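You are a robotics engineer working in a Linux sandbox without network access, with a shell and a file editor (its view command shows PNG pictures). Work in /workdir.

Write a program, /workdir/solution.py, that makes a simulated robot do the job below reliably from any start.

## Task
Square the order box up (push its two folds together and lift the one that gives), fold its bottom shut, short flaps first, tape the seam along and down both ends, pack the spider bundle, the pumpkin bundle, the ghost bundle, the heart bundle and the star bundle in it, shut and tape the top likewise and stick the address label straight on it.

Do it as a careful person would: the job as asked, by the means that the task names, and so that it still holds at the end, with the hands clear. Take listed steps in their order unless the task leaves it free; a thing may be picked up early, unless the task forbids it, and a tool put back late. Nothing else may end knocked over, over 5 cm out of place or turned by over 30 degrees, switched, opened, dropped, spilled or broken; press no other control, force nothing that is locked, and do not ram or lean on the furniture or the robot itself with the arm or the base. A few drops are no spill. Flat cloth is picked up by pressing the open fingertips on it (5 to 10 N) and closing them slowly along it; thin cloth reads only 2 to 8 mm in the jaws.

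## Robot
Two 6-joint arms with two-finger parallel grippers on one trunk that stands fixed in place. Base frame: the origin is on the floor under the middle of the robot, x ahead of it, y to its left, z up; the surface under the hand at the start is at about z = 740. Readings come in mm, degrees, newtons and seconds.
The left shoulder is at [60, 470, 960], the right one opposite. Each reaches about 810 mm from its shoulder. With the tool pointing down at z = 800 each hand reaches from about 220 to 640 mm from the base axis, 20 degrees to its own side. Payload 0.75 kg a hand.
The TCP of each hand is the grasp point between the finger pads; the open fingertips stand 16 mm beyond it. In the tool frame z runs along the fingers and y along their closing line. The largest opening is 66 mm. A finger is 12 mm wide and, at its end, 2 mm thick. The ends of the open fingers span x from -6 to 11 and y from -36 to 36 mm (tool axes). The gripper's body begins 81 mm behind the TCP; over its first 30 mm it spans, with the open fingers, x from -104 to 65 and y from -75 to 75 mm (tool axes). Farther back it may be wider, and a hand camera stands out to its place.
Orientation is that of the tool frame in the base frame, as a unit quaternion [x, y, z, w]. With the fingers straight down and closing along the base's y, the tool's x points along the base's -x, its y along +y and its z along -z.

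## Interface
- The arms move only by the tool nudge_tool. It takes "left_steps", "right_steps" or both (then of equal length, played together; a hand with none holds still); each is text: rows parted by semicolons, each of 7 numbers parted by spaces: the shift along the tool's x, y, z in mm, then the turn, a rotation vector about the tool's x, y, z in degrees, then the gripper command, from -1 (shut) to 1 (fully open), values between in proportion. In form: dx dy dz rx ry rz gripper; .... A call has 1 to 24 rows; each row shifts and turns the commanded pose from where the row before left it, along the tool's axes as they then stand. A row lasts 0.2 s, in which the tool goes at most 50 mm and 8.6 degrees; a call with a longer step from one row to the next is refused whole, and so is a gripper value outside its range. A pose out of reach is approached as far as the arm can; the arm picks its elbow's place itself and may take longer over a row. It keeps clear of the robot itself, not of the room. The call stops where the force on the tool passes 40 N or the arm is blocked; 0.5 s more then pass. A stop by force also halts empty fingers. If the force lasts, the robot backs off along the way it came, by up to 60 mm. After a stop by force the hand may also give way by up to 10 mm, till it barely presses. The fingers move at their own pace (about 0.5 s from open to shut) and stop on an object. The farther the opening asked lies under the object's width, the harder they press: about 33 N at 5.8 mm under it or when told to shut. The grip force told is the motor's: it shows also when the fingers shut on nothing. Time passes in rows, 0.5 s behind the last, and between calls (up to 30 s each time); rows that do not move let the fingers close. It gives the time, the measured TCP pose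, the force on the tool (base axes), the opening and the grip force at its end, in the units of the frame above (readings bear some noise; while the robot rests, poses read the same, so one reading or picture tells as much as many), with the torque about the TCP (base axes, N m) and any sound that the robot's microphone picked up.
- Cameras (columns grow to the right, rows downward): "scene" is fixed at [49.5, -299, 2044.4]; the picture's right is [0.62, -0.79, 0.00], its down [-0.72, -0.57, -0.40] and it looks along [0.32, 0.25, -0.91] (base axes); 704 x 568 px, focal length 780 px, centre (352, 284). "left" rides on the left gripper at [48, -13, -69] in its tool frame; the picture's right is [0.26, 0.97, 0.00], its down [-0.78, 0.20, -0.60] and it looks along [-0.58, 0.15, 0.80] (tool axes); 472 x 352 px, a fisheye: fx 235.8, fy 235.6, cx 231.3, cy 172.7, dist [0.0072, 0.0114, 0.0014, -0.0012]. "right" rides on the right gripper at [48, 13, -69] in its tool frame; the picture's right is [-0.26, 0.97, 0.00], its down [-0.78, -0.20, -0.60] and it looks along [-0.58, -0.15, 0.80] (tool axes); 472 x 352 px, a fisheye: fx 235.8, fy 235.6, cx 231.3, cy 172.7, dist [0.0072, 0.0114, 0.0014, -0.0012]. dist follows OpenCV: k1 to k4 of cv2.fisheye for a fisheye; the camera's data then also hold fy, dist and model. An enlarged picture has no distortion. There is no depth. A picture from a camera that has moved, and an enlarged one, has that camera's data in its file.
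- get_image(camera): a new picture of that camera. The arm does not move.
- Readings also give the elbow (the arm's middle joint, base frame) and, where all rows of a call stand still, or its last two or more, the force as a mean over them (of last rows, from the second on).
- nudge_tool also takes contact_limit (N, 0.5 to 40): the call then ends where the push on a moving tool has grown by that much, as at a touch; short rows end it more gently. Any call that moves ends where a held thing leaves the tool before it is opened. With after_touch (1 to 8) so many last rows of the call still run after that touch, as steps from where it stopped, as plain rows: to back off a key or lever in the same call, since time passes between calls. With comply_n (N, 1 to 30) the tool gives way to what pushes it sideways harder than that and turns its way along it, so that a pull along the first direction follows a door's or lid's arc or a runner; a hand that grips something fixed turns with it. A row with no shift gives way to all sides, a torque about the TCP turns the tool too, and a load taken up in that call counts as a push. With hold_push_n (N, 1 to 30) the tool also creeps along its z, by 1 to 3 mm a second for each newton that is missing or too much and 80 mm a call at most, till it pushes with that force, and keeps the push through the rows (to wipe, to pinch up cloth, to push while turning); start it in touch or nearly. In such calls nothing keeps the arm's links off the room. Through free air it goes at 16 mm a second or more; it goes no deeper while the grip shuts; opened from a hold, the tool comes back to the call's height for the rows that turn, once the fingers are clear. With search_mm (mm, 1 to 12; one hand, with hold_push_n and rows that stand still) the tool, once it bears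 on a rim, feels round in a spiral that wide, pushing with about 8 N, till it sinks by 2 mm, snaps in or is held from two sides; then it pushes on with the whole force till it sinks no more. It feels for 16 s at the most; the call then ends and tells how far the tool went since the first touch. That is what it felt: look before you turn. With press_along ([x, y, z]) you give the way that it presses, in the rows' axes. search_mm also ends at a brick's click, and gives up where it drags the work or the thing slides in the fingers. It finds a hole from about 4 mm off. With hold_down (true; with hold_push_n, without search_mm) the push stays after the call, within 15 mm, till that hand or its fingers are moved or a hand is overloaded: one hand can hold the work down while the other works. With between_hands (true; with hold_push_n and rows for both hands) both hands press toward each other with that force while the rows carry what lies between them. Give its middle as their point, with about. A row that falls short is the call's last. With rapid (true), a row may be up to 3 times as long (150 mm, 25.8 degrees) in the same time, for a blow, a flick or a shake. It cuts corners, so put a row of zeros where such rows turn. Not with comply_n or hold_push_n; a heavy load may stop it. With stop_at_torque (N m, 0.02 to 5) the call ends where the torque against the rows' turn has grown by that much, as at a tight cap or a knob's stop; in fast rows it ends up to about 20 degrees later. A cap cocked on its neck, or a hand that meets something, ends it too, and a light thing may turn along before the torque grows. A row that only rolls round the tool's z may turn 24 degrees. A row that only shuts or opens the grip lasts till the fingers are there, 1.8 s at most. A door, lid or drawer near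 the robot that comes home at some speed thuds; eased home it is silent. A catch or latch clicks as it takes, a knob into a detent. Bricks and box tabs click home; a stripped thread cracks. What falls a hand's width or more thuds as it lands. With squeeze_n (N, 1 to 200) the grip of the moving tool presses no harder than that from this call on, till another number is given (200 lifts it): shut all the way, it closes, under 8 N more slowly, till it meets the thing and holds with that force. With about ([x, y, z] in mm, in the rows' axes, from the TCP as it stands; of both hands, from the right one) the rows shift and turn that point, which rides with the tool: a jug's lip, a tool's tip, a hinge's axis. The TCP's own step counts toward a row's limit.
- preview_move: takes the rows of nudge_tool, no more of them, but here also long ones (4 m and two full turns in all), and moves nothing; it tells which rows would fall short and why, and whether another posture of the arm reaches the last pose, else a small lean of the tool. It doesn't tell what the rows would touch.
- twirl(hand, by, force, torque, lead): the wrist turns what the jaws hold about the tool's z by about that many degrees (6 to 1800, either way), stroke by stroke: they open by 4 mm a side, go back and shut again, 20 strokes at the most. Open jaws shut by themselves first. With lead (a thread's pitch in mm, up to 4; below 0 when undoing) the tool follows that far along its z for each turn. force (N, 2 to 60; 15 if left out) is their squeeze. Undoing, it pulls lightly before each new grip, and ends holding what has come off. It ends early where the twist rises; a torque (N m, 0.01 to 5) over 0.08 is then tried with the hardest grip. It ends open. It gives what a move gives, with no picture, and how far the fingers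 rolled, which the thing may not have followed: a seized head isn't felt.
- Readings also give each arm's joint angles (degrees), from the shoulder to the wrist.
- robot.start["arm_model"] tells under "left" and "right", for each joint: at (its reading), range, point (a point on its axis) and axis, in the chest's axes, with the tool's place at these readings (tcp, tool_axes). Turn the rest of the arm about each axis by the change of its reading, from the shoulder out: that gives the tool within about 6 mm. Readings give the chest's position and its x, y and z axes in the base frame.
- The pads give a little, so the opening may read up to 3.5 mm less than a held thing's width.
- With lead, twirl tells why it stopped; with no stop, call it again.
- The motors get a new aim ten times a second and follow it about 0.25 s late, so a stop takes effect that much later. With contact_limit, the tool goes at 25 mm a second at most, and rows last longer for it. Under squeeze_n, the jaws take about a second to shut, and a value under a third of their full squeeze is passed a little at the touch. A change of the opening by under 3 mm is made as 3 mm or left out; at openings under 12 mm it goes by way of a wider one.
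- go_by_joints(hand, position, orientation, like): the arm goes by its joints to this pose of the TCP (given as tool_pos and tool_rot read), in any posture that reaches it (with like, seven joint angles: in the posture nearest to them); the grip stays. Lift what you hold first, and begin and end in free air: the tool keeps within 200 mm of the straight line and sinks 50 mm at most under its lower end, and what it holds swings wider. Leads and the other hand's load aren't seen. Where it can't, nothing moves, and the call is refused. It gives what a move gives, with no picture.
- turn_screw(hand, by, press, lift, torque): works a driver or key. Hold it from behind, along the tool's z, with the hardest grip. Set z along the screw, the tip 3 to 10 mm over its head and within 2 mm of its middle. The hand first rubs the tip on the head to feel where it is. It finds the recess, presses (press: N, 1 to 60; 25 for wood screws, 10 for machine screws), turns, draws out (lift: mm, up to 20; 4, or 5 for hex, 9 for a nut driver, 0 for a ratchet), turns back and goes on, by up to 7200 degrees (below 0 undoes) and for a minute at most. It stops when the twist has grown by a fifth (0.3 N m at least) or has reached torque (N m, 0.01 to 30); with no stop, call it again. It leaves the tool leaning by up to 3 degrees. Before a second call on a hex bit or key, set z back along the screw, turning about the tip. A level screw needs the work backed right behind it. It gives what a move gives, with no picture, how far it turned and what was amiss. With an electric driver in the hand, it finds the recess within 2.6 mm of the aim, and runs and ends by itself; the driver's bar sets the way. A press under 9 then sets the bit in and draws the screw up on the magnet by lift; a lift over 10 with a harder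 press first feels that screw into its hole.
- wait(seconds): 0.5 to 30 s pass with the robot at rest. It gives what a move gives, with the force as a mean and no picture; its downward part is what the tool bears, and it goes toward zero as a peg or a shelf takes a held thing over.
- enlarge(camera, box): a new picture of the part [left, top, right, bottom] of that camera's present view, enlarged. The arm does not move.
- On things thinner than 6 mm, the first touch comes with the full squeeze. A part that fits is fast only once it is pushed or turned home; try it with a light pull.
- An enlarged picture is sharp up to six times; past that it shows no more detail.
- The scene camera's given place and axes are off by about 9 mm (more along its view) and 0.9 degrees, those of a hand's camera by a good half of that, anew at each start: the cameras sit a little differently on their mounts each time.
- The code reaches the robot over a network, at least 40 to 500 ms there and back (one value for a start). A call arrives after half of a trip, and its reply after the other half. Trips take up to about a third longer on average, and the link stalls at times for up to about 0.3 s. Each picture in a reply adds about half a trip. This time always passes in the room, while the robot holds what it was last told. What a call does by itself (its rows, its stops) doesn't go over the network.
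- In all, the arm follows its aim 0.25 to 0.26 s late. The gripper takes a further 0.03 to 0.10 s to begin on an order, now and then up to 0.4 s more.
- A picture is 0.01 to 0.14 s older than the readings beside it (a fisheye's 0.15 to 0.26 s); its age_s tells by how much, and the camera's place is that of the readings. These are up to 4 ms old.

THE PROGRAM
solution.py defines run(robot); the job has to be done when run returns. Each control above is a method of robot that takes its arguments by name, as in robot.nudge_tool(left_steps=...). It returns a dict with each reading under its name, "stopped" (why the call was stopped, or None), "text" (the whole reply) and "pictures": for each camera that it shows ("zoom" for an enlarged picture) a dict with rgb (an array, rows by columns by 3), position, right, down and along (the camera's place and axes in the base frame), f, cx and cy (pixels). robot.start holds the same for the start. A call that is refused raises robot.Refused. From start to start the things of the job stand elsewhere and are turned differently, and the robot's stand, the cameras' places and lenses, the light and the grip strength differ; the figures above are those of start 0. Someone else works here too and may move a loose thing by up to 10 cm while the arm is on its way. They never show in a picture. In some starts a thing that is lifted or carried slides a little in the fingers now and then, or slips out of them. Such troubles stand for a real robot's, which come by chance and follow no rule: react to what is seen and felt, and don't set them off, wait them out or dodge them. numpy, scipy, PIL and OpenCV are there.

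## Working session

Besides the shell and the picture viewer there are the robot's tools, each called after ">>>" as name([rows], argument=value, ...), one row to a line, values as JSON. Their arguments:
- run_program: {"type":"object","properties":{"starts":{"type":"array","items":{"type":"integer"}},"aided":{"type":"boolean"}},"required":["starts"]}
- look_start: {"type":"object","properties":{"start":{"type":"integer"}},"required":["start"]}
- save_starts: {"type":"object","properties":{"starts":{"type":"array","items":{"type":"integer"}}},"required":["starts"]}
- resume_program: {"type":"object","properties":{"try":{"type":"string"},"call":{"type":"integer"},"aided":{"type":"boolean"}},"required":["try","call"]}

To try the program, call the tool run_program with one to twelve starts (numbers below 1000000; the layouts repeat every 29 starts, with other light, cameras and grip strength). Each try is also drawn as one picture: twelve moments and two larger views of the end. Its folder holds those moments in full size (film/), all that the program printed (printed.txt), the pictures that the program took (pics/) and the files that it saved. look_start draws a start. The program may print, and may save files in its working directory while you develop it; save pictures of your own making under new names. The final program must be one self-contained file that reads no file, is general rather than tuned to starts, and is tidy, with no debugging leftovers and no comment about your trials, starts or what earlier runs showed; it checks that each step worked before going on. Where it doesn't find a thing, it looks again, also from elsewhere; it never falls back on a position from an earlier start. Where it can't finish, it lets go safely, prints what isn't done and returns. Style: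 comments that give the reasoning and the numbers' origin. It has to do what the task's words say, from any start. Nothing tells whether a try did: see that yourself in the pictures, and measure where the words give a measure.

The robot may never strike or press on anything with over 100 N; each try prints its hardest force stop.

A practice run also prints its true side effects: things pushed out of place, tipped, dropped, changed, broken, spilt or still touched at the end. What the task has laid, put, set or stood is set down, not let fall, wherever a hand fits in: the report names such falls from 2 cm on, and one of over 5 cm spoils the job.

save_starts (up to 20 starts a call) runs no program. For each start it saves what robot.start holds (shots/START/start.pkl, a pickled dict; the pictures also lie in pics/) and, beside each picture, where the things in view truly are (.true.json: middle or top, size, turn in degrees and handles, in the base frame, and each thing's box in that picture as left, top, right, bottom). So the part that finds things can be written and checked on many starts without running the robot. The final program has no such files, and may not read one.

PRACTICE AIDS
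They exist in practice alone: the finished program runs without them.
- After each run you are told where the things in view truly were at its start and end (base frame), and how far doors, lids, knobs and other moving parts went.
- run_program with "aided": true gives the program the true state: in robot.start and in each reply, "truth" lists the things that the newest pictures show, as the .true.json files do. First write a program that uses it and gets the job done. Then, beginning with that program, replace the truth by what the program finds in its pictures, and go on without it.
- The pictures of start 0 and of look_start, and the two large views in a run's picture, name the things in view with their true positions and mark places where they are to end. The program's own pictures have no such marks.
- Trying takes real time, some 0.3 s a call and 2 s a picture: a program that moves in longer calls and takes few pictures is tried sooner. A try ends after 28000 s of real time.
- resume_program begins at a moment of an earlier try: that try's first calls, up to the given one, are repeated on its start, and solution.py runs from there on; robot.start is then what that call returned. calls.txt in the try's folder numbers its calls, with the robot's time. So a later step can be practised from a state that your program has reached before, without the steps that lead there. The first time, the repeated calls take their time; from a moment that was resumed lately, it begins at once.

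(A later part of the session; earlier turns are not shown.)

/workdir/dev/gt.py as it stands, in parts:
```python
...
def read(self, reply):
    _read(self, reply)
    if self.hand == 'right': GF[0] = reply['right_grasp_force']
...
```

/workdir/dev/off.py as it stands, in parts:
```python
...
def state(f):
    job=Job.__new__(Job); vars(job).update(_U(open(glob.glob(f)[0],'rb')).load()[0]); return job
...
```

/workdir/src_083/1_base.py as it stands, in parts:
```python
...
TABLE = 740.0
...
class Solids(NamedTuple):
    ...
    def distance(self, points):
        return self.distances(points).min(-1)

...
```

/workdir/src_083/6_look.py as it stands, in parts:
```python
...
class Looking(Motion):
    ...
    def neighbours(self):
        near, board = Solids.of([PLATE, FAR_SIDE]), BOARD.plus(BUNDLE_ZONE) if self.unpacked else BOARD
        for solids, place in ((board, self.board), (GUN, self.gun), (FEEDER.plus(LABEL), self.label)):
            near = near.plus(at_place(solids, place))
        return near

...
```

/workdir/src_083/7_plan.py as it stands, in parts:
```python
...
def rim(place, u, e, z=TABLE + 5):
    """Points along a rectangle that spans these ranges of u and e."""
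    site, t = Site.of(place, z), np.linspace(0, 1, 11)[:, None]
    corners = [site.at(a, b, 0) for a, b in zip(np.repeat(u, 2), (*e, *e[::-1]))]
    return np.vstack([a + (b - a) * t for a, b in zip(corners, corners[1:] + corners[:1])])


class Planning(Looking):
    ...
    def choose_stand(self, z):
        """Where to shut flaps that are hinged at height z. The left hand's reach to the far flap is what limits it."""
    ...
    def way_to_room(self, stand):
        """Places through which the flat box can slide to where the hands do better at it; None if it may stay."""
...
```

```bash
cd /workdir; for f in runs/08[23]*/log.txt; do grep gunfit $f | awk -v f=$f '$5<0.36{print f, $0}'; done | cut -c1-120; cat dev/mock_more.py; cat > dev/u1.py <<'E'
exec(open('/workdir/dev/off.py').read())
def say(*a): print(*a)
job=state('/workdir/runs/083_start137/state_31_*')
print(job.place, job.label, job.gun, job.board, job.table_edge)
job.stand=job.choose_stand(TABLE+163.5)
near=job.neighbours()
room=lambda place: near.distance(rim(place, (-112, 262), (-122, 122))).min()
print('room', room(job.place))
t=time.time(); print(job.way_to_room(job.stand), time.time()-t)
for new in ([443.7,-66.3,-96],[393.2,-88.1,-96]):
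    print([round(room(p),1) for p in np.linspace(job.place,new,9)])
E
python3 dev/u1.py; grep -h "^[0-9]* room" runs/08[23]*/log.txt | cut -c1-150
```

```text
runs/082_start33/log.txt 243 gunfit False 90 0.34 [ 1.5  2.3  2.1 -1.7  0.8  1.1]
runs/082_start37/log.txt 264 gunfit False 113 0.20 [ 0.2  0.2  0.7  3.6 -1.   4.6]
runs/082_start43/log.txt 264 gunfit False 148 0.28 [ 1.5 -0.   1.3  0.7 -1.6  1.1]
runs/082_start54/log.txt 243 gunfit False 74 0.28 [ 7.2 -1.9  1.   1.5  0.5 -0.2]
runs/082_start54/log.txt 674 gunfit False 83 0.35 [ 1.2  0.3 -2.6  0.6 -0.7  0.2]
runs/082_start54/log.txt 801 gunfit False 84 0.33 [ 4.1 -0.4 -2.3  1.5 -0.3  0.4]
runs/082_start55/log.txt 297 gunfit False 81 0.28 [-0.4  0.6 -3.7  0.5  1.5  0.3]
runs/082_start55/log.txt 427 gunfit False 99 0.31 [-0.8 -0.6 -4.5  0.2  0.2 -0.1]
runs/082_start55/log.txt 851 gunfit False 77 0.32 [-0.6 -0.5 -2.1  0.5  0.1 -0.1]
runs/083_start137/log.txt 903 gunfit False 239 0.17 [-6.  -0.8 19.1  0.9  4.3  3.1]
runs/083_start137/log.txt 906 gunfit False 262 0.11 [ 3.7 -1.2 10.9 -0.6 -2.4 -0.1]
runs/083_start137/log.txt 926 gunfit False 156 0.13 [-4.   0.1 -2.7 -1.4 -4.8  1.3]
runs/083_start139/log.txt 178 gunfit False 217 0.00 [0. 0. 0. 0. 0. 0.]
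runs/083_start139/log.txt 181 gunfit False 214 0.00 [0. 0. 0. 0. 0. 0.]
runs/083_start139/log.txt 199 gunfit False 218 0.00 [0. 0. 0. 0. 0. 0.]
def _loc(self):
    self.park(*HANDS)
    for b in self.unpacked: self.bundles[b]=self.true_bundles[b.name],BOARD_TOP+BUNDLE_HEIGHT
Job.locate_bundles=_loc
class _F: good=True
fit_box=lambda *a,**k: _F
Job.tape_at=lambda self,views,spots: np.full(len(spots),0.0 if STEP==5 else 1.0)
_open=Job.open_folds
def _of(self,*a):
    try: _open(self,*a)
    except Trouble as e:
        if 'did not give' not in str(e): raise
        self.box.shear=25; self.go(right=self.arm['right'].aim.moved(80*Z))
Job.open_folds=_of
Job.again=lambda self,step,*a,**k: step()
Job.find_box=lambda *a: None
def _bo(self): raise
Job.back_off=_bo
Job.see_label=lambda self: 0.0
_lr=Job.lead_roller
def _l(self,*a):
    r=_lr(self,*a); self.heard='rip'; return r
Job.lead_roller=_l
[469.7 -54.9 -69.8] [ 646. -332.    0.] [ 330. -434.   -6.] [429. 201. -87.] 238.5
place choose_stand [ 350. -110.  -35.] room 21 ease 18
room -3.6668161993558215
room [469.7 -54.9 -69.8] -7.6668161993558215 None
None 0.6445980072021484
[np.float64(-3.7), np.float64(-5.0), np.float64(-5.0), np.float64(-5.0), np.float64(9.9), np.float64(27.4), np.float64(45.1), np.float64(43.6), np.float64(39.9)]
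[np.float64(-3.7), np.float64(-5.0), np.float64(-5.0), np.float64(11.9), np.float64(35.2), np.float64(33.6), np.float64(29.2), np.float64(22.8), np.float64(12.9)]
31 room [454.2 -25.7 -77.2] -9.0 (array([388.7, -39.2, -96. ]), np.float64(-1.09658820533428))
43 room [391.  -40.  -94.8] -7.1595188452030705 (array([362.6, -40.2, -96. ]), np.float64(2.51278341087687))
54 room [366.3 -38.9 -96.8] 0.22456987846274323 None
31 room [ 463.2  -92.5 -109.4] -3.0 (array([ 438.9, -119.9, -102. ]), 9.959849451540116)
43 room [ 444.6 -115.9 -103.2] 8.326154120923128 None
31 room [ 443.3  -65.3 -108. ] -4.371399724008162 (array([ 443., -107.,  -96.]), 10)
43 room [444.1 -99.9 -96. ] 5.114209196680864 None
34 room [ 445.6 -216.9 -120.3] -50 (array([ 407.7, -191.6,  -90. ]), 10)
46 room [ 410.2 -190.6  -91.1] 9.846001464059821 None
31 room [492.4   3.8 -89.2] -50 (array([478.5, -41.2, -90. ]), 10)
42 room [483.8 -40.1 -90.9] 9.619509956244443 None
31 room [481.2 -71.3 -95. ] -12.094234318722698 (array([ 406.9, -116.4,  -84. ]), np.float64(8.24497947067989))
43 room [ 415.6 -114.2  -85.7] 8.915836407634963 None
31 room [443.4 -86.8 -81.3] -16.13034306562463 (array([ 402.5, -146.3,  -96. ]), 10)
43 room [ 409.3 -146.7  -96.2] 10 None
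31 room [450.7 -13.9 -90.3] -27.39066805640323 (array([360.2, -13.9, -90. ]), np.float64(-3.0))
42 room [363.4 -15.4 -89.5] -3.0 None
35 room [ 402.9 -186.3 -112.3] -50 (array([ 389.4, -195.7,  -90. ]), 10)
47 room [ 395.  -191.9  -91.4] 10 None
31 room [ 506.9   12.2 -117.4] -54.382207700702 (array([ 419.9,  -49.4, -120. ]), 3.261917121714598)
42 room [ 422.6  -48.9 -119.5] 3.933171187069391 None
31 room [ 387.1   49.8 -113.2] -50 (array([ 388.2,   -5.7, -102. ]), 10)
42 room [ 391.8   -3.5 -103. ] 10 None
33 room [ 431.  -145.2  -97.3] -3.0 (array([ 384.3, -190. ,  -96. ]), 10)
45 room [ 388.9 -190.   -95.9] 10 None
90 room [ 394.5 -189.1  -96.8] 9.770391787482474 None
35 room [ 440.9 -220.1 -120.7] -50 (array([ 387.6, -209.6,  -90. ]), 10)
47 room [ 393.7 -203.9  -91.5] 10 None
32 room [ 418.2  -87.2 -100.6] -7.938625811785045 (array([ 412.3, -131.3,  -96. ]), 10)
44 room [ 413.  -129.3  -96. ] 10 None
31 room [493.4  -1.9 -89.3] -50 (array([479.3, -46.9, -90. ]), 10)
42 room [484.6 -41.5 -91.1] 4.745180111706093 None
31 room [ 491.6  -17.4 -110.1] -50 (array([488.6, -43.2, -96. ]), 10)
42 room [490.2 -39.6 -96.6] 10 None
31 room [ 447.8 -101.9  -87.3] -13.341871321792588 (array([444.1, -87.2, -96. ]), 10)
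43 room [445.5 -89.1 -95.3] 10 None
32 room [ 439.7  -95.5 -109. ] 0.6372058208610119 (array([ 430.8,  -93.1, -102. ]), 10)
44 room [ 432.9  -90.3 -101.9] 7.168848840480434 None
31 room [469.7 -54.9 -69.8] -7.6668161993558215 None
53 room [469.9 -55.5 -69.8] -8.123598704456413 (array([443.7, -66.3, -96. ]), np.float64(-3.0))
65 room [461.7 -43.9 -79.5] -10.952331075091323 (array([393.2, -88.1, -96. ]), np.float64(4.858433964059472))
77 room [401.7 -86.5 -94.6] -8.601038609031297 (array([373.6, -86.6, -96. ]), np.float64(6.215676129293374))
88 room [375.6 -85.3 -95.8] 5.086265120982677 None
31 room [ 512.6   10.3 -117.3] -59.886315596716145 (array([ 425.7,  -51.4, -120. ]), 3.692783454406923)
42 room [ 428.1  -50.1 -119.5] 4.326203915555677 None
31 room [ 454.4  -77.6 -120.8] -50 (array([ 431.6,  -98.6, -102. ]), 10)
43 room [ 435.1  -94.3 -102.7] 10 None
32 room [ 394.4 -125.4 -107.7] -3.0 (array([ 402.2, -153.5, -102. ]), np.float64(5.0))
44 room [ 402.1 -145.2 -103.5] -3.0 (array([ 400.2, -159.8, -102. ]), np.float64(5.015011894980404))
55 room [ 405.  -156.9 -102.8] 5.0 None
31 room [469.2 -13.3 -87.8] -14.44508667123829 (array([420. , -58.6, -96. ]), np.float64(8.222652002346058))
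43 room [424.8 -59.1 -95.9] 8.995282148962586 None
31 room [447.6   1.4 -88.9] -4.89793890370936 (array([434.1, -43.5, -90. ]), 10)
42 room [439.5 -41.8 -91.3] 10 None
```

```bash
cd /workdir; wc -l src/*; cat build.sh; cat src/1_base.py
```

```text
   228 src/1_base.py
   438 src/2_vision.py
   303 src/3_motion.py
   152 src/4_things.py
   250 src/5_poses.py
   164 src/6_look.py
   219 src/7_plan.py
   883 src/8_job.py
  2637 total
#!/bin/sh
# ./build.sh [extra dev files]: src + dev hooks -> solution.py ;  ./build.sh final: src alone, without the development lines
cd /workdir
if [ "$1" = final ]; then python3 dev/strip.py > solution.py; else cat src/*.py dev/hooks.py "$@" > solution.py; fi
python3 -m py_compile solution.py
"""Square up an order box, shut and tape its bottom, pack five bundles, shut and tape its top, and label it.

The arms are soft and their readings some mm and degrees off, and so are the cameras' given places. A Kalman filter
(Rig) therefore learns these errors, along with the place of the box, from the box's outline in the pictures, and all
moves are planned in the coordinates that it gives. Forces come from commanding beyond what is touched.

Units are mm, degrees and newtons. The sizes of the things were measured in pictures, the arms' links come from their
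model, and the angles and forces for card and tape from how these behave in the hands.
"""
import contextlib
import copy
import functools
import itertools
import math
from typing import NamedTuple

import cv2
import numpy as np
from scipy.spatial.transform import Rotation

X, Y, Z = np.eye(3)
ZERO = np.zeros(3)
HANDS = ('left', 'right')
TABLE = 740.0


class Trouble(Exception):
    """A step did not go as planned."""


class OutOfReach(Trouble):
    """No posture of the arm gives a pose; nothing has moved."""


# ---------------------------------------------------------------- geometry

def norm(v):
    return np.linalg.norm(v, axis=-1)


def unit(v):
    v = np.asarray(v, float)
    return v / norm(v)[..., None]


def sin(deg):
    return np.sin(np.radians(deg))


def cos(deg):
    return np.cos(np.radians(deg))


def wrap(deg, period=360):
    return (deg + period / 2) % period - period / 2


def heading(deg):
    return np.array([cos(deg), sin(deg), 0.0])


def yaw_of(v):
    return math.degrees(math.atan2(v[1], v[0]))


def level(v):
    return np.asarray(v, float) * [1, 1, 0]


def turn(vector):
    """The rotation matrix of a rotation vector."""
    return cv2.Rodrigues(np.radians(np.asarray(vector, float)))[0]


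def turn_of(R):
    """The rotation vector of a rotation matrix."""
    return np.degrees(Rotation.from_matrix(R).as_rotvec())


def spin(axis, deg):
    """Rotation matrices about the coordinate axis 0, 1 or 2, for any array of angles."""
    i, j = (axis + 1) % 3, (axis + 2) % 3
    R = np.zeros(np.shape(deg) + (3, 3))
    R[..., axis, axis] = 1
    R[..., i, i] = R[..., j, j] = cos(deg)
    R[..., j, i], R[..., i, j] = sin(deg), -sin(deg)
    return R


def frame(z, x=None, y=None):
    """Tool axes with the fingers along z, and x or y as near as may be to the one given."""
    z = unit(z)
    y = unit(np.cross(z, x if y is None else np.cross(y, z)))
    return np.column_stack([np.cross(y, z), y, z])


def leaning(*leans):
    """The fingers' direction when the wrist leans from the vertical by (level direction, angle) pairs."""
    return unit(-Z - sum(d * sin(a) / cos(a) for d, a in leans))


class Pose(NamedTuple):
    """A pose of the point between the fingertips, the opening (None: as it is) and the push to exert."""
    p: np.ndarray
    R: np.ndarray
    gap: float = None
    push: np.ndarray = ZERO

    def moved(self, shift):
        return self._replace(p=self.p + shift)

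    def but(self, **changes):
        return self._replace(**changes)

    def toward(self, other, t):
        return Pose(self.p + (other.p - self.p) * t, self.R @ turn(t * turn_of(self.R.T @ other.R)),
                    self.gap if other.gap is None else other.gap, self.push + (other.push - self.push) * t)

    def steps_to(self, other, mm, deg):
        return math.ceil(max(norm(other.p - self.p) / mm, norm(turn_of(self.R.T @ other.R)) / deg, 1))


class Solids(NamedTuple):
    """Cuboids: their middles, axes and half sizes."""
    middle: np.ndarray
    axes: np.ndarray
    half: np.ndarray

    @staticmethod
    def of(items):
        return Solids(*(np.array(column, float) for column in zip(*items)))

    def placed(self, p, R):
        return Solids(p + self.middle @ R.T, R @ self.axes, self.half)

    def plus(self, other):
        return Solids(*(np.concatenate(pair) for pair in zip(self, other)))

    def footprints(self):
        corners = np.array([[1, 1, 0], [1, -1, 0], [-1, -1, 0], [-1, 1, 0]])
        return [(middle + corners * half @ axes.T)[:, :2] for middle, axes, half in zip(*self)]

    def distances(self, points):
        """From each point to each cuboid, which counts along the last axis; below 0 inside."""
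        out = np.abs((points.reshape(-1, 3) - self.middle[:, None]) @ self.axes) - self.half[:, None]
        return (norm(np.maximum(out, 0)) + np.minimum(out.max(-1), 0)).T.reshape(*points.shape[:-1], -1)

    def distance(self, points):
        return self.distances(points).min(-1)

    def depth(self, eye, rays):
        """How far each ray goes to the first cuboid; infinite if it misses them all."""
        start = (eye - self.middle)[:, None] @ self.axes
        along = rays.reshape(-1, 3) @ self.axes + 1e-12
        a, b = (-self.half[:, None] - start) / along, (self.half[:, None] - start) / along
        enter, leave = np.minimum(a, b).max(-1), np.maximum(a, b).min(-1)
        return np.where((enter < leave) & (enter > 0), enter, np.inf).min(0).reshape(rays.shape[:-1])


# ---------------------------------------------------------------- the arms' build

# Lengths and ranges as robot.start["arm_model"] gives them. The fingertips are 16 mm beyond the TCP.
SIDE = {'left': 1, 'right': -1}
SHOULDER = {hand: np.array([60.0, 470.0 * SIDE[hand], 960.0]) for hand in HANDS}
UPPER_ARM, FOREARM, TIP, HAND = np.array([60.0, 0.0, 300.0]), 300.0, 16.0, 215.7
# The wrist's bend is kept on its positive side: rows that pass through zero there shift the command.
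RANGE = np.array([[-175, 175], [-104, 70], [2, 178], [-175, 175], [6, 126], [-175, 175]], float)
TOOL_AXES = spin(1, 90)
OPEN = 66.0


def links(hand, q):
    """Elbow, wrist, fingertip and tool axes for any array of six joint angles."""
    s = -SIDE[hand]
    upper = spin(2, s * q[..., 0]) @ spin(1, q[..., 1])
    lower = upper @ spin(1, q[..., 2] - 90)
    R = lower @ spin(0, s * q[..., 3]) @ spin(1, q[..., 4]) @ spin(0, s * q[..., 5]) @ TOOL_AXES
    elbow = SHOULDER[hand] + upper @ UPPER_ARM
    wrist = elbow + FOREARM * lower[..., 0]
    return elbow, wrist, wrist + HAND * R[..., 2], R


def forward(hand, q):
    return Pose(*links(hand, q)[2:])


def inverse(hand, pose):
    """The joint angles for a pose, or None where the arm is too short (5 mm are kept in hand)."""
    s, upper, offset = -SIDE[hand], norm(UPPER_ARM), yaw_of(UPPER_ARM[[2, 0]])
    w = pose.p - HAND * pose.R[:, 2] - SHOULDER[hand]
    d = norm(w)
    if not 120 < d < upper + FOREARM - 5:
        return None
    q1 = math.degrees(math.acos(w[2] / d) - math.acos((upper ** 2 + d * d - FOREARM ** 2) / (2 * upper * d))) - offset
    q2 = 180 + offset - math.degrees(math.acos((upper ** 2 + FOREARM ** 2 - d * d) / (2 * upper * FOREARM)))
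    M = (spin(2, yaw_of(w)) @ spin(1, q1 + q2 - 90)).T @ pose.R @ TOOL_AXES.T
    return np.array([s * yaw_of(w), q1, q2, s * yaw_of([-M[2, 0], M[1, 0]]),
                     math.degrees(math.acos(np.clip(M[0, 0], -1, 1))), s * yaw_of([M[0, 2], M[0, 1]])])


def spare(q):
    """Degrees to the nearest end of a joint's range."""
    return -math.inf if q is None else float(np.minimum(q - RANGE[:, 0], RANGE[:, 1] - q).min())


def ease_of(q):
    """The same, but counting the elbow as straight at 22 degrees: from there on it gains the hand under 5 mm."""
    return -50 if q is None else min(spare(q), q[2] - 22)


# The hand as balls (x, y, z, radius; tool axes, from the fingertips), after the spans in its description:
# a finger (y from its pad), then the rail, the fisheye camera, the second camera, motor and wrist.
FINGER_BALLS = np.array([[0, 1, -5, 6], [2, 5, -18, 9], [5, 10, -34, 12], [7, 16, -52, 17], [9, 18, -76, 20]], float)
BODY_BALLS = np.array([[0, y, -119, 23] for y in (-53, -26, 0, 26, 53)]
                      + [[46, 0, -94, 25], [-45, 0, -145, 18], [-86, 0, -132, 26], [0, 0, -155, 40], [0, 0, -212, 40]], float)


def balls(hand, q, gap, load=None):
    """Middles and radii of balls that cover the arm, its hand and what that holds."""
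    elbow, wrist, p, R = links(hand, q)
    finger = FINGER_BALLS + [0, gap / 2, 0, 0]
    tool = np.vstack([finger, finger * [1, -1, 1, 1], BODY_BALLS] + ([] if load is None else [load]))
    t = np.linspace(0.14, 1, 7)[:, None]
    arm = [a[..., None, :] + (b - a)[..., None, :] * t for a, b in ((wrist, elbow), (elbow, SHOULDER[hand]))]
    middles = np.concatenate([p[..., None, :] + tool[:, :3] @ np.swapaxes(R, -1, -2), *arm], axis=-2)
    return middles, np.r_[tool[:, 3], [38] * 7, [52] * 7]
```

```bash
cd /workdir; cat src/2_vision.py
```

```text
# ---------------------------------------------------------------- pictures

class View:
    """A picture with its lens. An 'eye' is the camera's Pose, its axes right, down and along."""

    def __init__(self, camera, picture):
        self.camera = camera
        self.rgb = balanced(cv2.GaussianBlur(picture['rgb'].astype(np.float32), (0, 0), 0.7))
        u, _, v = np.linalg.svd(np.column_stack([picture['right'], picture['down'], picture['along']]))
        self.told = Pose(np.array(picture['position'], float), u @ v)
        self.focal = np.array([picture['f'], picture.get('fy', picture['f'])])
        self.centre = np.array([picture['cx'], picture['cy']])
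        self.bulge = [*picture['dist'][::-1], 1] if picture.get('model') == 'fisheye' else None
        self.eye = self.told
        self.joints, self.play = None, 0
        self.free = np.ones(self.rgb.shape[:2], np.float32)

    def pixels(self, points, eye=None):
        eye = eye or self.eye
        d = (points - eye.p) @ eye.R
        if self.bulge is None:
            return self.centre + self.focal * d[..., :2] / np.maximum(d[..., 2:], 1)
        r = norm(d[..., :2])[..., None] + 1e-9
        t = np.minimum(np.arctan2(r, d[..., 2:]), 1.6)
        return self.centre + self.focal * d[..., :2] / r * t * np.polyval(self.bulge, t * t)

    def rays(self, pixels, eye=None):
        a = (pixels - self.centre) / self.focal
        r = norm(a)[..., None] + 1e-9
        t = np.arctan(r)
        if self.bulge is not None:
            for _ in range(4):
                t = np.minimum(r, 1.6) / np.polyval(self.bulge, t * t)
        return np.concatenate([a / r * np.sin(t), np.cos(t)], axis=-1) @ (eye or self.eye).R.T

    def hide(self, points, grow):
        """Mark the hull of these points as showing the robot."""
        hull = np.zeros(self.free.shape, np.uint8)
        cv2.fillConvexPoly(hull, cv2.convexHull(self.pixels(points, self.told).round().astype(np.int32)), 1)
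        self.free[cv2.dilate(hull, np.ones((grow, grow), np.uint8)) > 0] = 0

    def hide_balls(self, middles, radii):
        off = middles - self.eye.p
        for px, size, ahead in zip(self.pixels(middles), radii / norm(off), unit(off) @ self.eye.R[:, 2]):
            if ahead > 0.2:
                cv2.circle(self.free, tuple(px.round().astype(int)), int(self.focal[0] * min(size, 0.8)), 0, -1)

    def sample(self, pixels):
        """Colours at an array of pixels; NaN outside the picture and on the robot."""
        pixels = pixels.astype(np.float32)
        colour, free = (cv2.remap(image, pixels[..., 0], pixels[..., 1], cv2.INTER_LINEAR) for image in (self.rgb, self.free))
        return np.where(free[..., None] > 0.99, colour, np.nan)


def log_ratio(rgb, a, b):
    """Ratios of channels hardly change with shade; the 8 grey levels calm the noise in the dark."""
    return np.log((rgb[..., a] + 8) / (rgb[..., b] + 8))


def balanced(rgb):
    """Take out colour cast and exposure: what is bright and nearly grey, mostly the table, becomes a grey of 140."""
    some = rgb[::4, ::4].reshape(-1, 3)
    grey = some[(np.abs(log_ratio(some, 0, 2)) < 0.26) & (some.min(1) > 85)]
    if len(grey) < 200:
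        return rgb
    brightness = grey.mean(1, keepdims=True)
    return rgb / np.median(grey / brightness, axis=0) * (140 / np.median(brightness))


def ramp(value, low, high):
    return np.clip((value - low) / (high - low), 0, 1)


def card_like(rgb):
    """ln(red/blue) is within 0.15 of zero for the grey table, and 0.5 to 1 for card."""
    return ramp(log_ratio(rgb, 0, 2), 0.05, 0.55)


def red_like(rgb):
    """The gun's red falls off from red to green only; card and orange cloth fall off evenly down to blue."""
    return ramp(log_ratio(rgb, 0, 1) - log_ratio(rgb, 1, 2), 0.2, 0.6)


def tape_like(rgb):
    """ln(green/blue) is about 0.4 for card and over 1 for the orange tape."""
    return ramp(log_ratio(rgb, 1, 2), 0.4, 0.9)


def paper_like(rgb):
    return ramp(rgb.min(-1), 100, 175)


def board_like(rgb):
    """Darker than the table, or coloured like a bundle."""
    return np.maximum(1 - ramp(rgb.mean(-1), 88, 118), ramp(log_ratio(rgb, 0, 2), 0.1, 0.3))


class Outline(NamedTuple):
    """Points on a model's outline: on which solid, where on it, and their pixels and outward normals."""
    solid: np.ndarray
    spot: np.ndarray
    pixel: np.ndarray
    normal: np.ndarray

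    def points(self, solids):
        return solids.middle[self.solid] + (solids.axes[self.solid] @ self.spot[..., None])[..., 0]

    def only(self, keep):
        return Outline(*(column[keep] for column in self))


def outline_of(solids, view, eye, spacing=8):
    """Sample every edge of the solids, and keep what has solid on one side in the picture and none on the other."""
    rows = []
    for k, half in enumerate(solids.half):
        for a in range(3):
            n = int(2 * half[a] / spacing)
            for signs in itertools.product((-1, 1), repeat=2):
                spot = np.roll(np.column_stack([(np.arange(n) * 2 + 1) / max(n, 1) - 1, np.tile(signs, (n, 1))]), a, axis=1)
                rows.append(np.column_stack([np.full(n, k), np.full(n, a), spot * half]))
    rows = np.vstack(rows)
    solid, axis = rows[:, :2].astype(int).T
    points = Outline(solid, rows[:, 2:], None, None).points(solids)
    pixel = view.pixels(points, eye)
    normal = unit((view.pixels(points + solids.axes[solid, :, axis], eye) - pixel)[:, ::-1] * [1, -1] + 1e-9)
    line = Outline(solid, rows[:, 2:], pixel, normal).only(np.isfinite(view.sample(pixel[None])[0, :, 0]))
    if not len(line.solid):
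        return line
    probes = line.pixel[:, None] + np.array([-4, -0.4, 0.4, 4])[:, None] * line.normal[:, None]
    covered = np.isfinite(solids.depth(eye.p, view.rays(probes, eye)))
    inward = (covered == [0, 0, 1, 1]).all(1)
    line.normal[inward] *= -1
    return line.only(inward | (covered == [1, 1, 0, 0]).all(1))


def find_edges(view, line, likeness, reach):
    """Move each outline point along its normal to the nearest step from the thing to something else."""
    s = np.arange(-reach - 3, reach + 3.1, 0.5)
    rgb = view.sample(line.pixel[:, None] + s[:, None] * line.normal[:, None])
    windows = np.lib.stride_tricks.sliding_window_view(rgb, 13, axis=1)
    inner, outer = windows[..., :4].mean(-1), windows[..., -4:].mean(-1)
    step = np.nan_to_num(likeness(inner) - likeness(outer)) > 0.4
    # The edge lies where the colour is halfway between both sides: the area under the profile tells where.
    change = (inner - outer)[..., None]
    share = ((windows - outer[..., None]) * change).sum(2) / ((change ** 2).sum(2) + 1e-6)
    off = np.nan_to_num(share.sum(-1) / 2 - 3.25, nan=9)
    cost = np.where(step & (np.abs(off) < 0.6), np.abs(s[6:-6] + off), np.inf)
    rows, best = np.arange(len(cost)), cost.argmin(1)
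    found = line._replace(pixel=line.pixel + (s[6:-6][best] + off[rows, best])[:, None] * line.normal)
    return found.only(np.isfinite(cost[rows, best]))


class Fit(NamedTuple):
    x: np.ndarray
    covariance: np.ndarray
    points: int         # outline points in sight
    share: float        # the part of them that lies on an edge in the picture
    surprise: float     # how far the result is from the prior, as a squared Mahalanobis distance

    @property
    def good(self):
        return self.points > 25 and self.share > 0.6 and self.surprise < 60


def fit_outline(views, solids_at, eyes_at, likeness, prior, covariance, start=None, reaches=(20, 13, 8, 5, 3, 3)):
    """Bring a model's outline onto the edges in the views, weighed against a Gaussian prior on its parameters.

    The search for edges narrows from round to round, and what stays far off counts less and less.
    """
    x = np.array(prior if start is None else start, float)
    information = np.linalg.inv(covariance)
    for reach in reaches:
        solids, eyes = solids_at(x), eyes_at(x)
        lines = [outline_of(solids, view, eye) for view, eye in zip(views, eyes)]
        edges = [find_edges(view, line, likeness, reach) if len(line.solid) else line for view, line in zip(views, lines)]

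        def misses(x):
            solids = solids_at(x)
            return np.concatenate([((view.pixels(edge.points(solids), eye) - edge.pixel) * edge.normal).sum(1)
                                   for view, eye, edge in zip(views, eyes_at(x), edges)])

        miss = misses(x)
        slope = np.column_stack([(misses(x + 0.01 * e) - miss) / 0.01 for e in np.eye(len(x))])
        scale, step = max(reach / 4, 0.8), np.zeros(len(x))
        for _ in range(6):
            weight = 1 / (1 + ((miss + slope @ step) / scale) ** 2) / max(scale, 2) ** 2
            normal = slope.T @ (slope * weight[:, None]) + information
            step = -np.linalg.solve(normal, slope.T @ (weight * miss) + information @ (x - prior))
        x += step
    points = sum(len(line.solid) for line in lines)
    share = (np.abs(miss + slope @ step) < 1.5).sum() / max(points, 1)
    return Fit(x, np.linalg.inv(normal), points, share, (x - prior) @ information @ (x - prior))


def rough_shift(views, solids, middle, likeness, mm, deg):
    """Try shifts and turns of a thing on the table; gives (x, y, yaw) of the one whose outline shows best."""
    shifts = np.linspace(-mm, mm, 2 * math.ceil(mm / 7) + 1)
    shifts = np.array(list(itertools.product(shifts, shifts, [0])))
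    yaws = np.linspace(-deg, deg, 2 * math.ceil(deg / 4) + 1)
    score = -0.02 * (norm(shifts) / mm)[None] - 0.02 * np.abs(yaws / deg)[:, None]
    for view in views:
        line = outline_of(solids, view, view.eye, 16)
        if len(line.solid) < 5:
            continue
        points = line.points(solids)
        # Probes 6 mm to either side of the outline, fixed to the thing, bridge the gaps of the grid.
        aside = view.rays(line.pixel + line.normal) - view.rays(line.pixel)
        for i, yaw in enumerate(yaws):
            inner, outer = (likeness(view.sample(view.pixels(
                (points + side * unit(aside) - middle) @ spin(2, yaw).T + middle + shifts[:, None]))) for side in (-6, 6))
            score[i] += np.nan_to_num(inner - outer).mean(1)
    i, j = np.unravel_index(score.argmax(), score.shape)
    return np.array([*shifts[j, :2], yaws[i]])


class Plan:
    """Views laid onto a level plane, so that lengths and angles on it can be read off."""

    def __init__(self, views, middle, size, mm):
        self.mm, self.origin = mm, np.array([middle[0] - size[0] / 2, middle[1] - size[1] / 2, middle[2]])
        i, j = np.meshgrid(np.arange(0, size[0], mm), np.arange(0, size[1], mm))
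        points = self.points = self.origin + np.stack([i, j, 0 * i], axis=-1)
        self.rgb, best = np.full(points.shape, np.nan, np.float32), np.zeros(i.shape)
        for view in views:
            # Each point is taken from the view that looks down on it most steeply.
            rgb, steep = view.sample(view.pixels(points)), unit(view.eye.p - points)[..., 2]
            better = np.isfinite(rgb[..., 0]) & (steep > best)
            self.rgb[better], best[better] = rgb[better], steep[better]

    def point(self, column, row):
        return self.origin + [column * self.mm, row * self.mm, 0]

    def best_match(self, image, polygons, yaws, rim=14, depth=200, within=math.inf):
        """Place (x, y, yaw) and score (1 at best) where the image is 0 on a rim round the polygons, and 1 that deep in.
        It is sought within so many mm of the plan's middle."""
        image = np.nan_to_num(2 * image - 1).astype(np.float32)
        allowed = (norm(self.points - self.points.mean((0, 1))) < within).astype(np.uint8)
        r = int((max(norm(polygon).max() for polygon in polygons) + rim) / self.mm) + 2
        inside = np.zeros((8 * r + 4, 8 * r + 4), np.uint8)         # drawn four times as fine
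        for polygon in polygons:
            cv2.fillPoly(inside, [(4 * (polygon / self.mm + r) + 1.5).round().astype(np.int32)], 1)
        around = (cv2.distanceTransform(1 - inside, cv2.DIST_L2, 5) < 4 * rim / self.mm) & (inside == 0)
        inside = inside * (cv2.distanceTransform(inside, cv2.DIST_L2, 5) < 4 * depth / self.mm)
        kernel = cv2.resize(8 * (inside / inside.sum() - around / around.sum()), None, fx=0.25, fy=0.25, interpolation=cv2.INTER_AREA)
        best = (None, -2)
        for yaw in yaws:
            turned = cv2.warpAffine(kernel, cv2.getRotationMatrix2D((r, r), -float(yaw), 1), kernel.shape)
            _, score, _, at = cv2.minMaxLoc(cv2.filter2D(image, -1, turned, borderType=cv2.BORDER_CONSTANT), allowed)
            if score > best[1]:
                best = (np.array([*self.point(*at)[:2], yaw]), score)
        return best


def at_place(solids, place):
    return solids.placed(np.array([*place[:2], 0]), spin(2, place[2]))


def refine(views, solids, likeness, place):
    """The place (x, y, yaw) of a thing from its outline, starting some mm off; None if the outline does not show."""
    fit = fit_outline(views, lambda x: at_place(solids, x), lambda x: [view.eye for view in views], likeness,
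                      place, np.diag([15.0, 15.0, 6.0]) ** 2, reaches=(13, 8, 5, 3, 3))
    return fit.x if fit.good else None


# ---------------------------------------------------------------- what is known of the robot's errors and the box

# Where the top corner of an open finger shows in its camera, on the plane of the fingertips (tool axes).
FINGER_CORNER = np.array([8.2, 33.6, 0.0])


class Rig:
    """One Gaussian estimate of the errors in the readings, and of where the box stands.

    The box has known sizes and stands on a known table, so every picture of it measures the camera's true pose.
    For each arm: offsets of the six joints, shift and turn of the shoulder, shift and turn of the camera's mount.
    The spreads follow the robot's description (some mm, and 2 to 6 degrees at the hand, mostly from the wrist).
    """
    PART = {'left': np.arange(18), 'right': np.arange(18, 36), 'scene': np.arange(36, 42), 'box': np.arange(42, 45)}
    ARM_SPREAD = [0.8, 0.6, 0.6, 2.2, 1.8, 1.8, 4, 4, 4, 0.5, 0.8, 0.3, 5, 5, 5, 0.4, 0.4, 0.4]
    PLAY = 0.25     # degrees by which each joint may lie off its reading from one picture to the next

    def __init__(self):
        self.x = np.zeros(45)
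        self.covariance = np.diag(np.array(2 * self.ARM_SPREAD + [9, 9, 14, 0.6, 0.6, 0.6] + [100, 100, 30], float) ** 2)

    def tool(self, hand, q, x=None):
        """Where the fingertips truly are when the joints read q."""
        error = (self.x if x is None else x)[self.PART[hand]]
        pose, base = forward(hand, q + error[:6]), turn(error[9:12])
        return Pose(SHOULDER[hand] + error[6:9] + base @ (pose.p - SHOULDER[hand]), base @ pose.R)

    def joints(self, hand, pose):
        """What the joints will read when the fingertips truly are at this pose; None if it is out of reach."""
        error = self.x[self.PART[hand]]
        back = turn(-error[9:12])
        q = inverse(hand, Pose(SHOULDER[hand] + back @ (pose.p - SHOULDER[hand] - error[6:9]), back @ pose.R))
        return None if q is None else q - error[:6]

    def eye(self, view, x=None, play=0):
        error = (self.x if x is None else x)[self.PART[view.camera]]
        if view.camera == 'scene':
            return Pose(view.told.p + error[:3], turn(error[3:]) @ view.told.R)
        read, true = forward(view.camera, view.joints), self.tool(view.camera, view.joints + play, x)
        return Pose(true.p + true.R @ (read.R.T @ (view.told.p - read.p) + error[12:15]),
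                    true.R @ turn(error[15:]) @ read.R.T @ view.told.R)

    def update(self, miss, spread):
        """A Kalman step: miss(x) would be zero but for noise of that spread. An unlikely miss is left out."""
        now = miss(self.x)
        slope = np.column_stack([(miss(self.x + 0.01 * e) - now) / 0.01 for e in np.eye(len(self.x))])
        weight = np.linalg.inv(slope @ self.covariance @ slope.T + spread ** 2 * np.eye(len(now)))
        if now @ weight @ now < 25:
            gain = self.covariance @ slope.T @ weight
            self.x -= gain @ now
            self.covariance -= gain @ slope @ self.covariance

    def see_fingers(self, views):
        """The open fingers' top corners tell how the camera sits. Only the fingers are dark in all of the views."""
        view, read = views[0], forward(views[0].camera, views[0].joints)
        brightest = np.max([v.rgb.mean(-1) / np.percentile(v.rgb, 75) for v in views], axis=0).astype(np.float32)
        for side in (-1, 1):
            spots = np.stack(np.meshgrid(np.arange(-14, 32, 0.2), side * np.arange(12, 64, 0.2), 0, indexing='ij'), -1)[:, :, 0]
            pixels = view.pixels(read.p + spots @ read.R.T, view.told).astype(np.float32)
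            shade = cv2.remap(brightest, pixels[..., 0], pixels[..., 1], cv2.INTER_LINEAR)
            patches = cv2.connectedComponents(np.uint8(shade < np.percentile(shade, (3, 60)).mean()))[1]
            finger = patches == np.bincount(patches[patches > 0], minlength=1).argmax()
            corner = pixels[finger][(spots[finger] @ [1, -0.2 * side, 0]).argmax()]

            def miss(x):
                tool = self.tool(view.camera, view.joints, x)
                return view.pixels(tool.p + tool.R @ (FINGER_CORNER * [1, side, 1]), self.eye(view, x)) - corner
            self.update(miss, 1.2)


# The box, as measured in the pictures: inside 220 x 150, walls 90 high, flaps 75 long, card 3.5 thick.
# The long flaps are hinged one thickness farther out than the short ones, so that they lie on top.
HALF_LONG, HALF_WIDE, CARD, FLAP = 110.0, 75.0, 3.5, 75.0
LONG_HINGE, SHORT_HINGE = 46.5, 42.75       # from the walls' middle
FLAT = 2.0                                  # the angle between the walls of the flat box


class Box:
    """The box's shape. Its x runs along the long walls and its z toward the end that is being worked on.

    The flaps' angles (0 straight, 90 shut) go round: long at -y, short at +x, long at +y, short at -x.
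    """

    def __init__(self):
        self.lying = True
        self.shear = FLAT
        self.flaps = np.zeros(4)
        self.far_flaps = 0.0

    @staticmethod
    def upright():
        """Square and open, standing on its shut bottom."""
        box = Box()
        box.lying, box.shear, box.far_flaps = False, 90.0, 90.0
        return box

    def axes(self, yaw):
        return spin(2, yaw) @ spin(0, 90 if self.lying else 0)

    def middle(self, place, shear=None):
        """A lying box is placed by its lowest wall, which stays put while the others swing."""
        if self.lying:
            swing = heading(self.shear if shear is None else shear) * HALF_WIDE
            return np.array([*place[:2], TABLE + CARD]) + self.axes(place[2]) @ swing
        return np.array([*place[:2], TABLE + LONG_HINGE + max(FLAP * cos(self.far_flaps) - 0.8, CARD / 2)])

    def panels(self, place, change=np.zeros(8)):
        """Walls and flaps at (x, y, yaw); change: of height, two tilts, shear and the four flaps."""
        shear = self.shear + change[3]
        across, items = heading(shear), []
        sides = ((-HALF_WIDE * across, X, HALF_LONG, LONG_HINGE), (HALF_LONG * X, across, HALF_WIDE, SHORT_HINGE),
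                 (HALF_WIDE * across, -X, HALF_LONG, LONG_HINGE), (-HALF_LONG * X, -across, HALF_WIDE, SHORT_HINGE))
        for (inner, along, half, hinge), angle in zip(sides, self.flaps + change[4:]):
            out = np.array([along[1], -along[0], 0])
            wall = inner + out * CARD / 2
            items.append((wall, np.array([along, -out, Z]).T, (half + 1, CARD / 2, hinge - 0.5)))
            for end, a in ((Z, angle), (-Z, self.far_flaps)):
                way, face = end * cos(a) - out * sin(a), out * cos(a) + end * sin(a)
                items.append((wall + end * hinge + way * (FLAP - 0.6) / 2, np.array([along, face, way]).T,
                              (half - 2, CARD / 2, (FLAP - 0.6) / 2)))
        return Solids.of(items).placed(self.middle(place, shear) + change[0] * Z,
                                       turn([change[1], change[2], 0]) @ self.axes(place[2]))


def fit_box(rig, box, views, moved=(0, 0), shear=1.0, flaps=3.0, tilt=0.4):
    """Fit the box in the views and, if it is found, improve the rig's estimate and the box's shape.

    moved: mm and degrees by which it may have slid; shear, flaps, tilt: the degrees by which these are unsure.
    If it does not fit well there, it is sought as far off as someone may have pushed it.
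    """
    cameras = list(dict.fromkeys(view.camera for view in views))
    used = np.concatenate([Rig.PART[name] for name in ['box'] + cameras])
    n = len(used)
    extra = np.r_[0.7 + 2 * tilt, tilt, tilt, shear, np.broadcast_to(flaps, 4), np.repeat([Rig.PLAY + view.play for view in views], 6)]
    prior = np.r_[rig.x[used], 0 * extra]
    cache = {}

    def solids_at(x):
        key = (*x[:3], *x[n:n + 8])
        if key not in cache:
            cache[key] = box.panels(x[:3], x[n:n + 8])
        return cache[key]

    def eyes_at(x):
        full = rig.x.copy()
        full[used] = x[:n]
        return [rig.eye(view, full, play) for view, play in zip(views, x[n + 8:].reshape(-1, 6))]

    def attempt(mm, deg):
        known = rig.covariance + np.diag(np.r_[np.zeros(42), mm, mm, deg] / 2) ** 2
        covariance = np.diag(np.r_[np.zeros(n), extra ** 2])
        covariance[:n, :n] = known[np.ix_(used, used)]
        start = prior.copy()
        if mm > 10:
            start[:3] += rough_shift(views, solids_at(prior), np.r_[prior[:2], 0], card_like, mm, deg)
        return fit_outline(views, solids_at, eyes_at, card_like, prior, covariance, start), known

    fit, known = attempt(*moved)
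    if fit.share < 0.85 or not fit.good:
        wide = attempt(*np.maximum(moved, (120, 32)))
        # A short piece of the outline would fit in many places.
        if wide[0].points > 100 and wide[0].good * wide[0].share > fit.good * fit.share:
            fit, known = wide
    if fit.good:
        # The rest of the estimate follows through its correlation with what was fitted.
        before = known[np.ix_(used, used)]
        gain = known[:, used] @ np.linalg.inv(before)
        rig.x += gain @ (fit.x - prior)[:n]
        rig.covariance = known + gain @ (fit.covariance[:n, :n] - before) @ gain.T
        box.shear += fit.x[n + 3]
        box.flaps = box.flaps + fit.x[n + 4:n + 8]
        for view, eye in zip(views, eyes_at(fit.x)):
            view.eye = eye
    return fit
```

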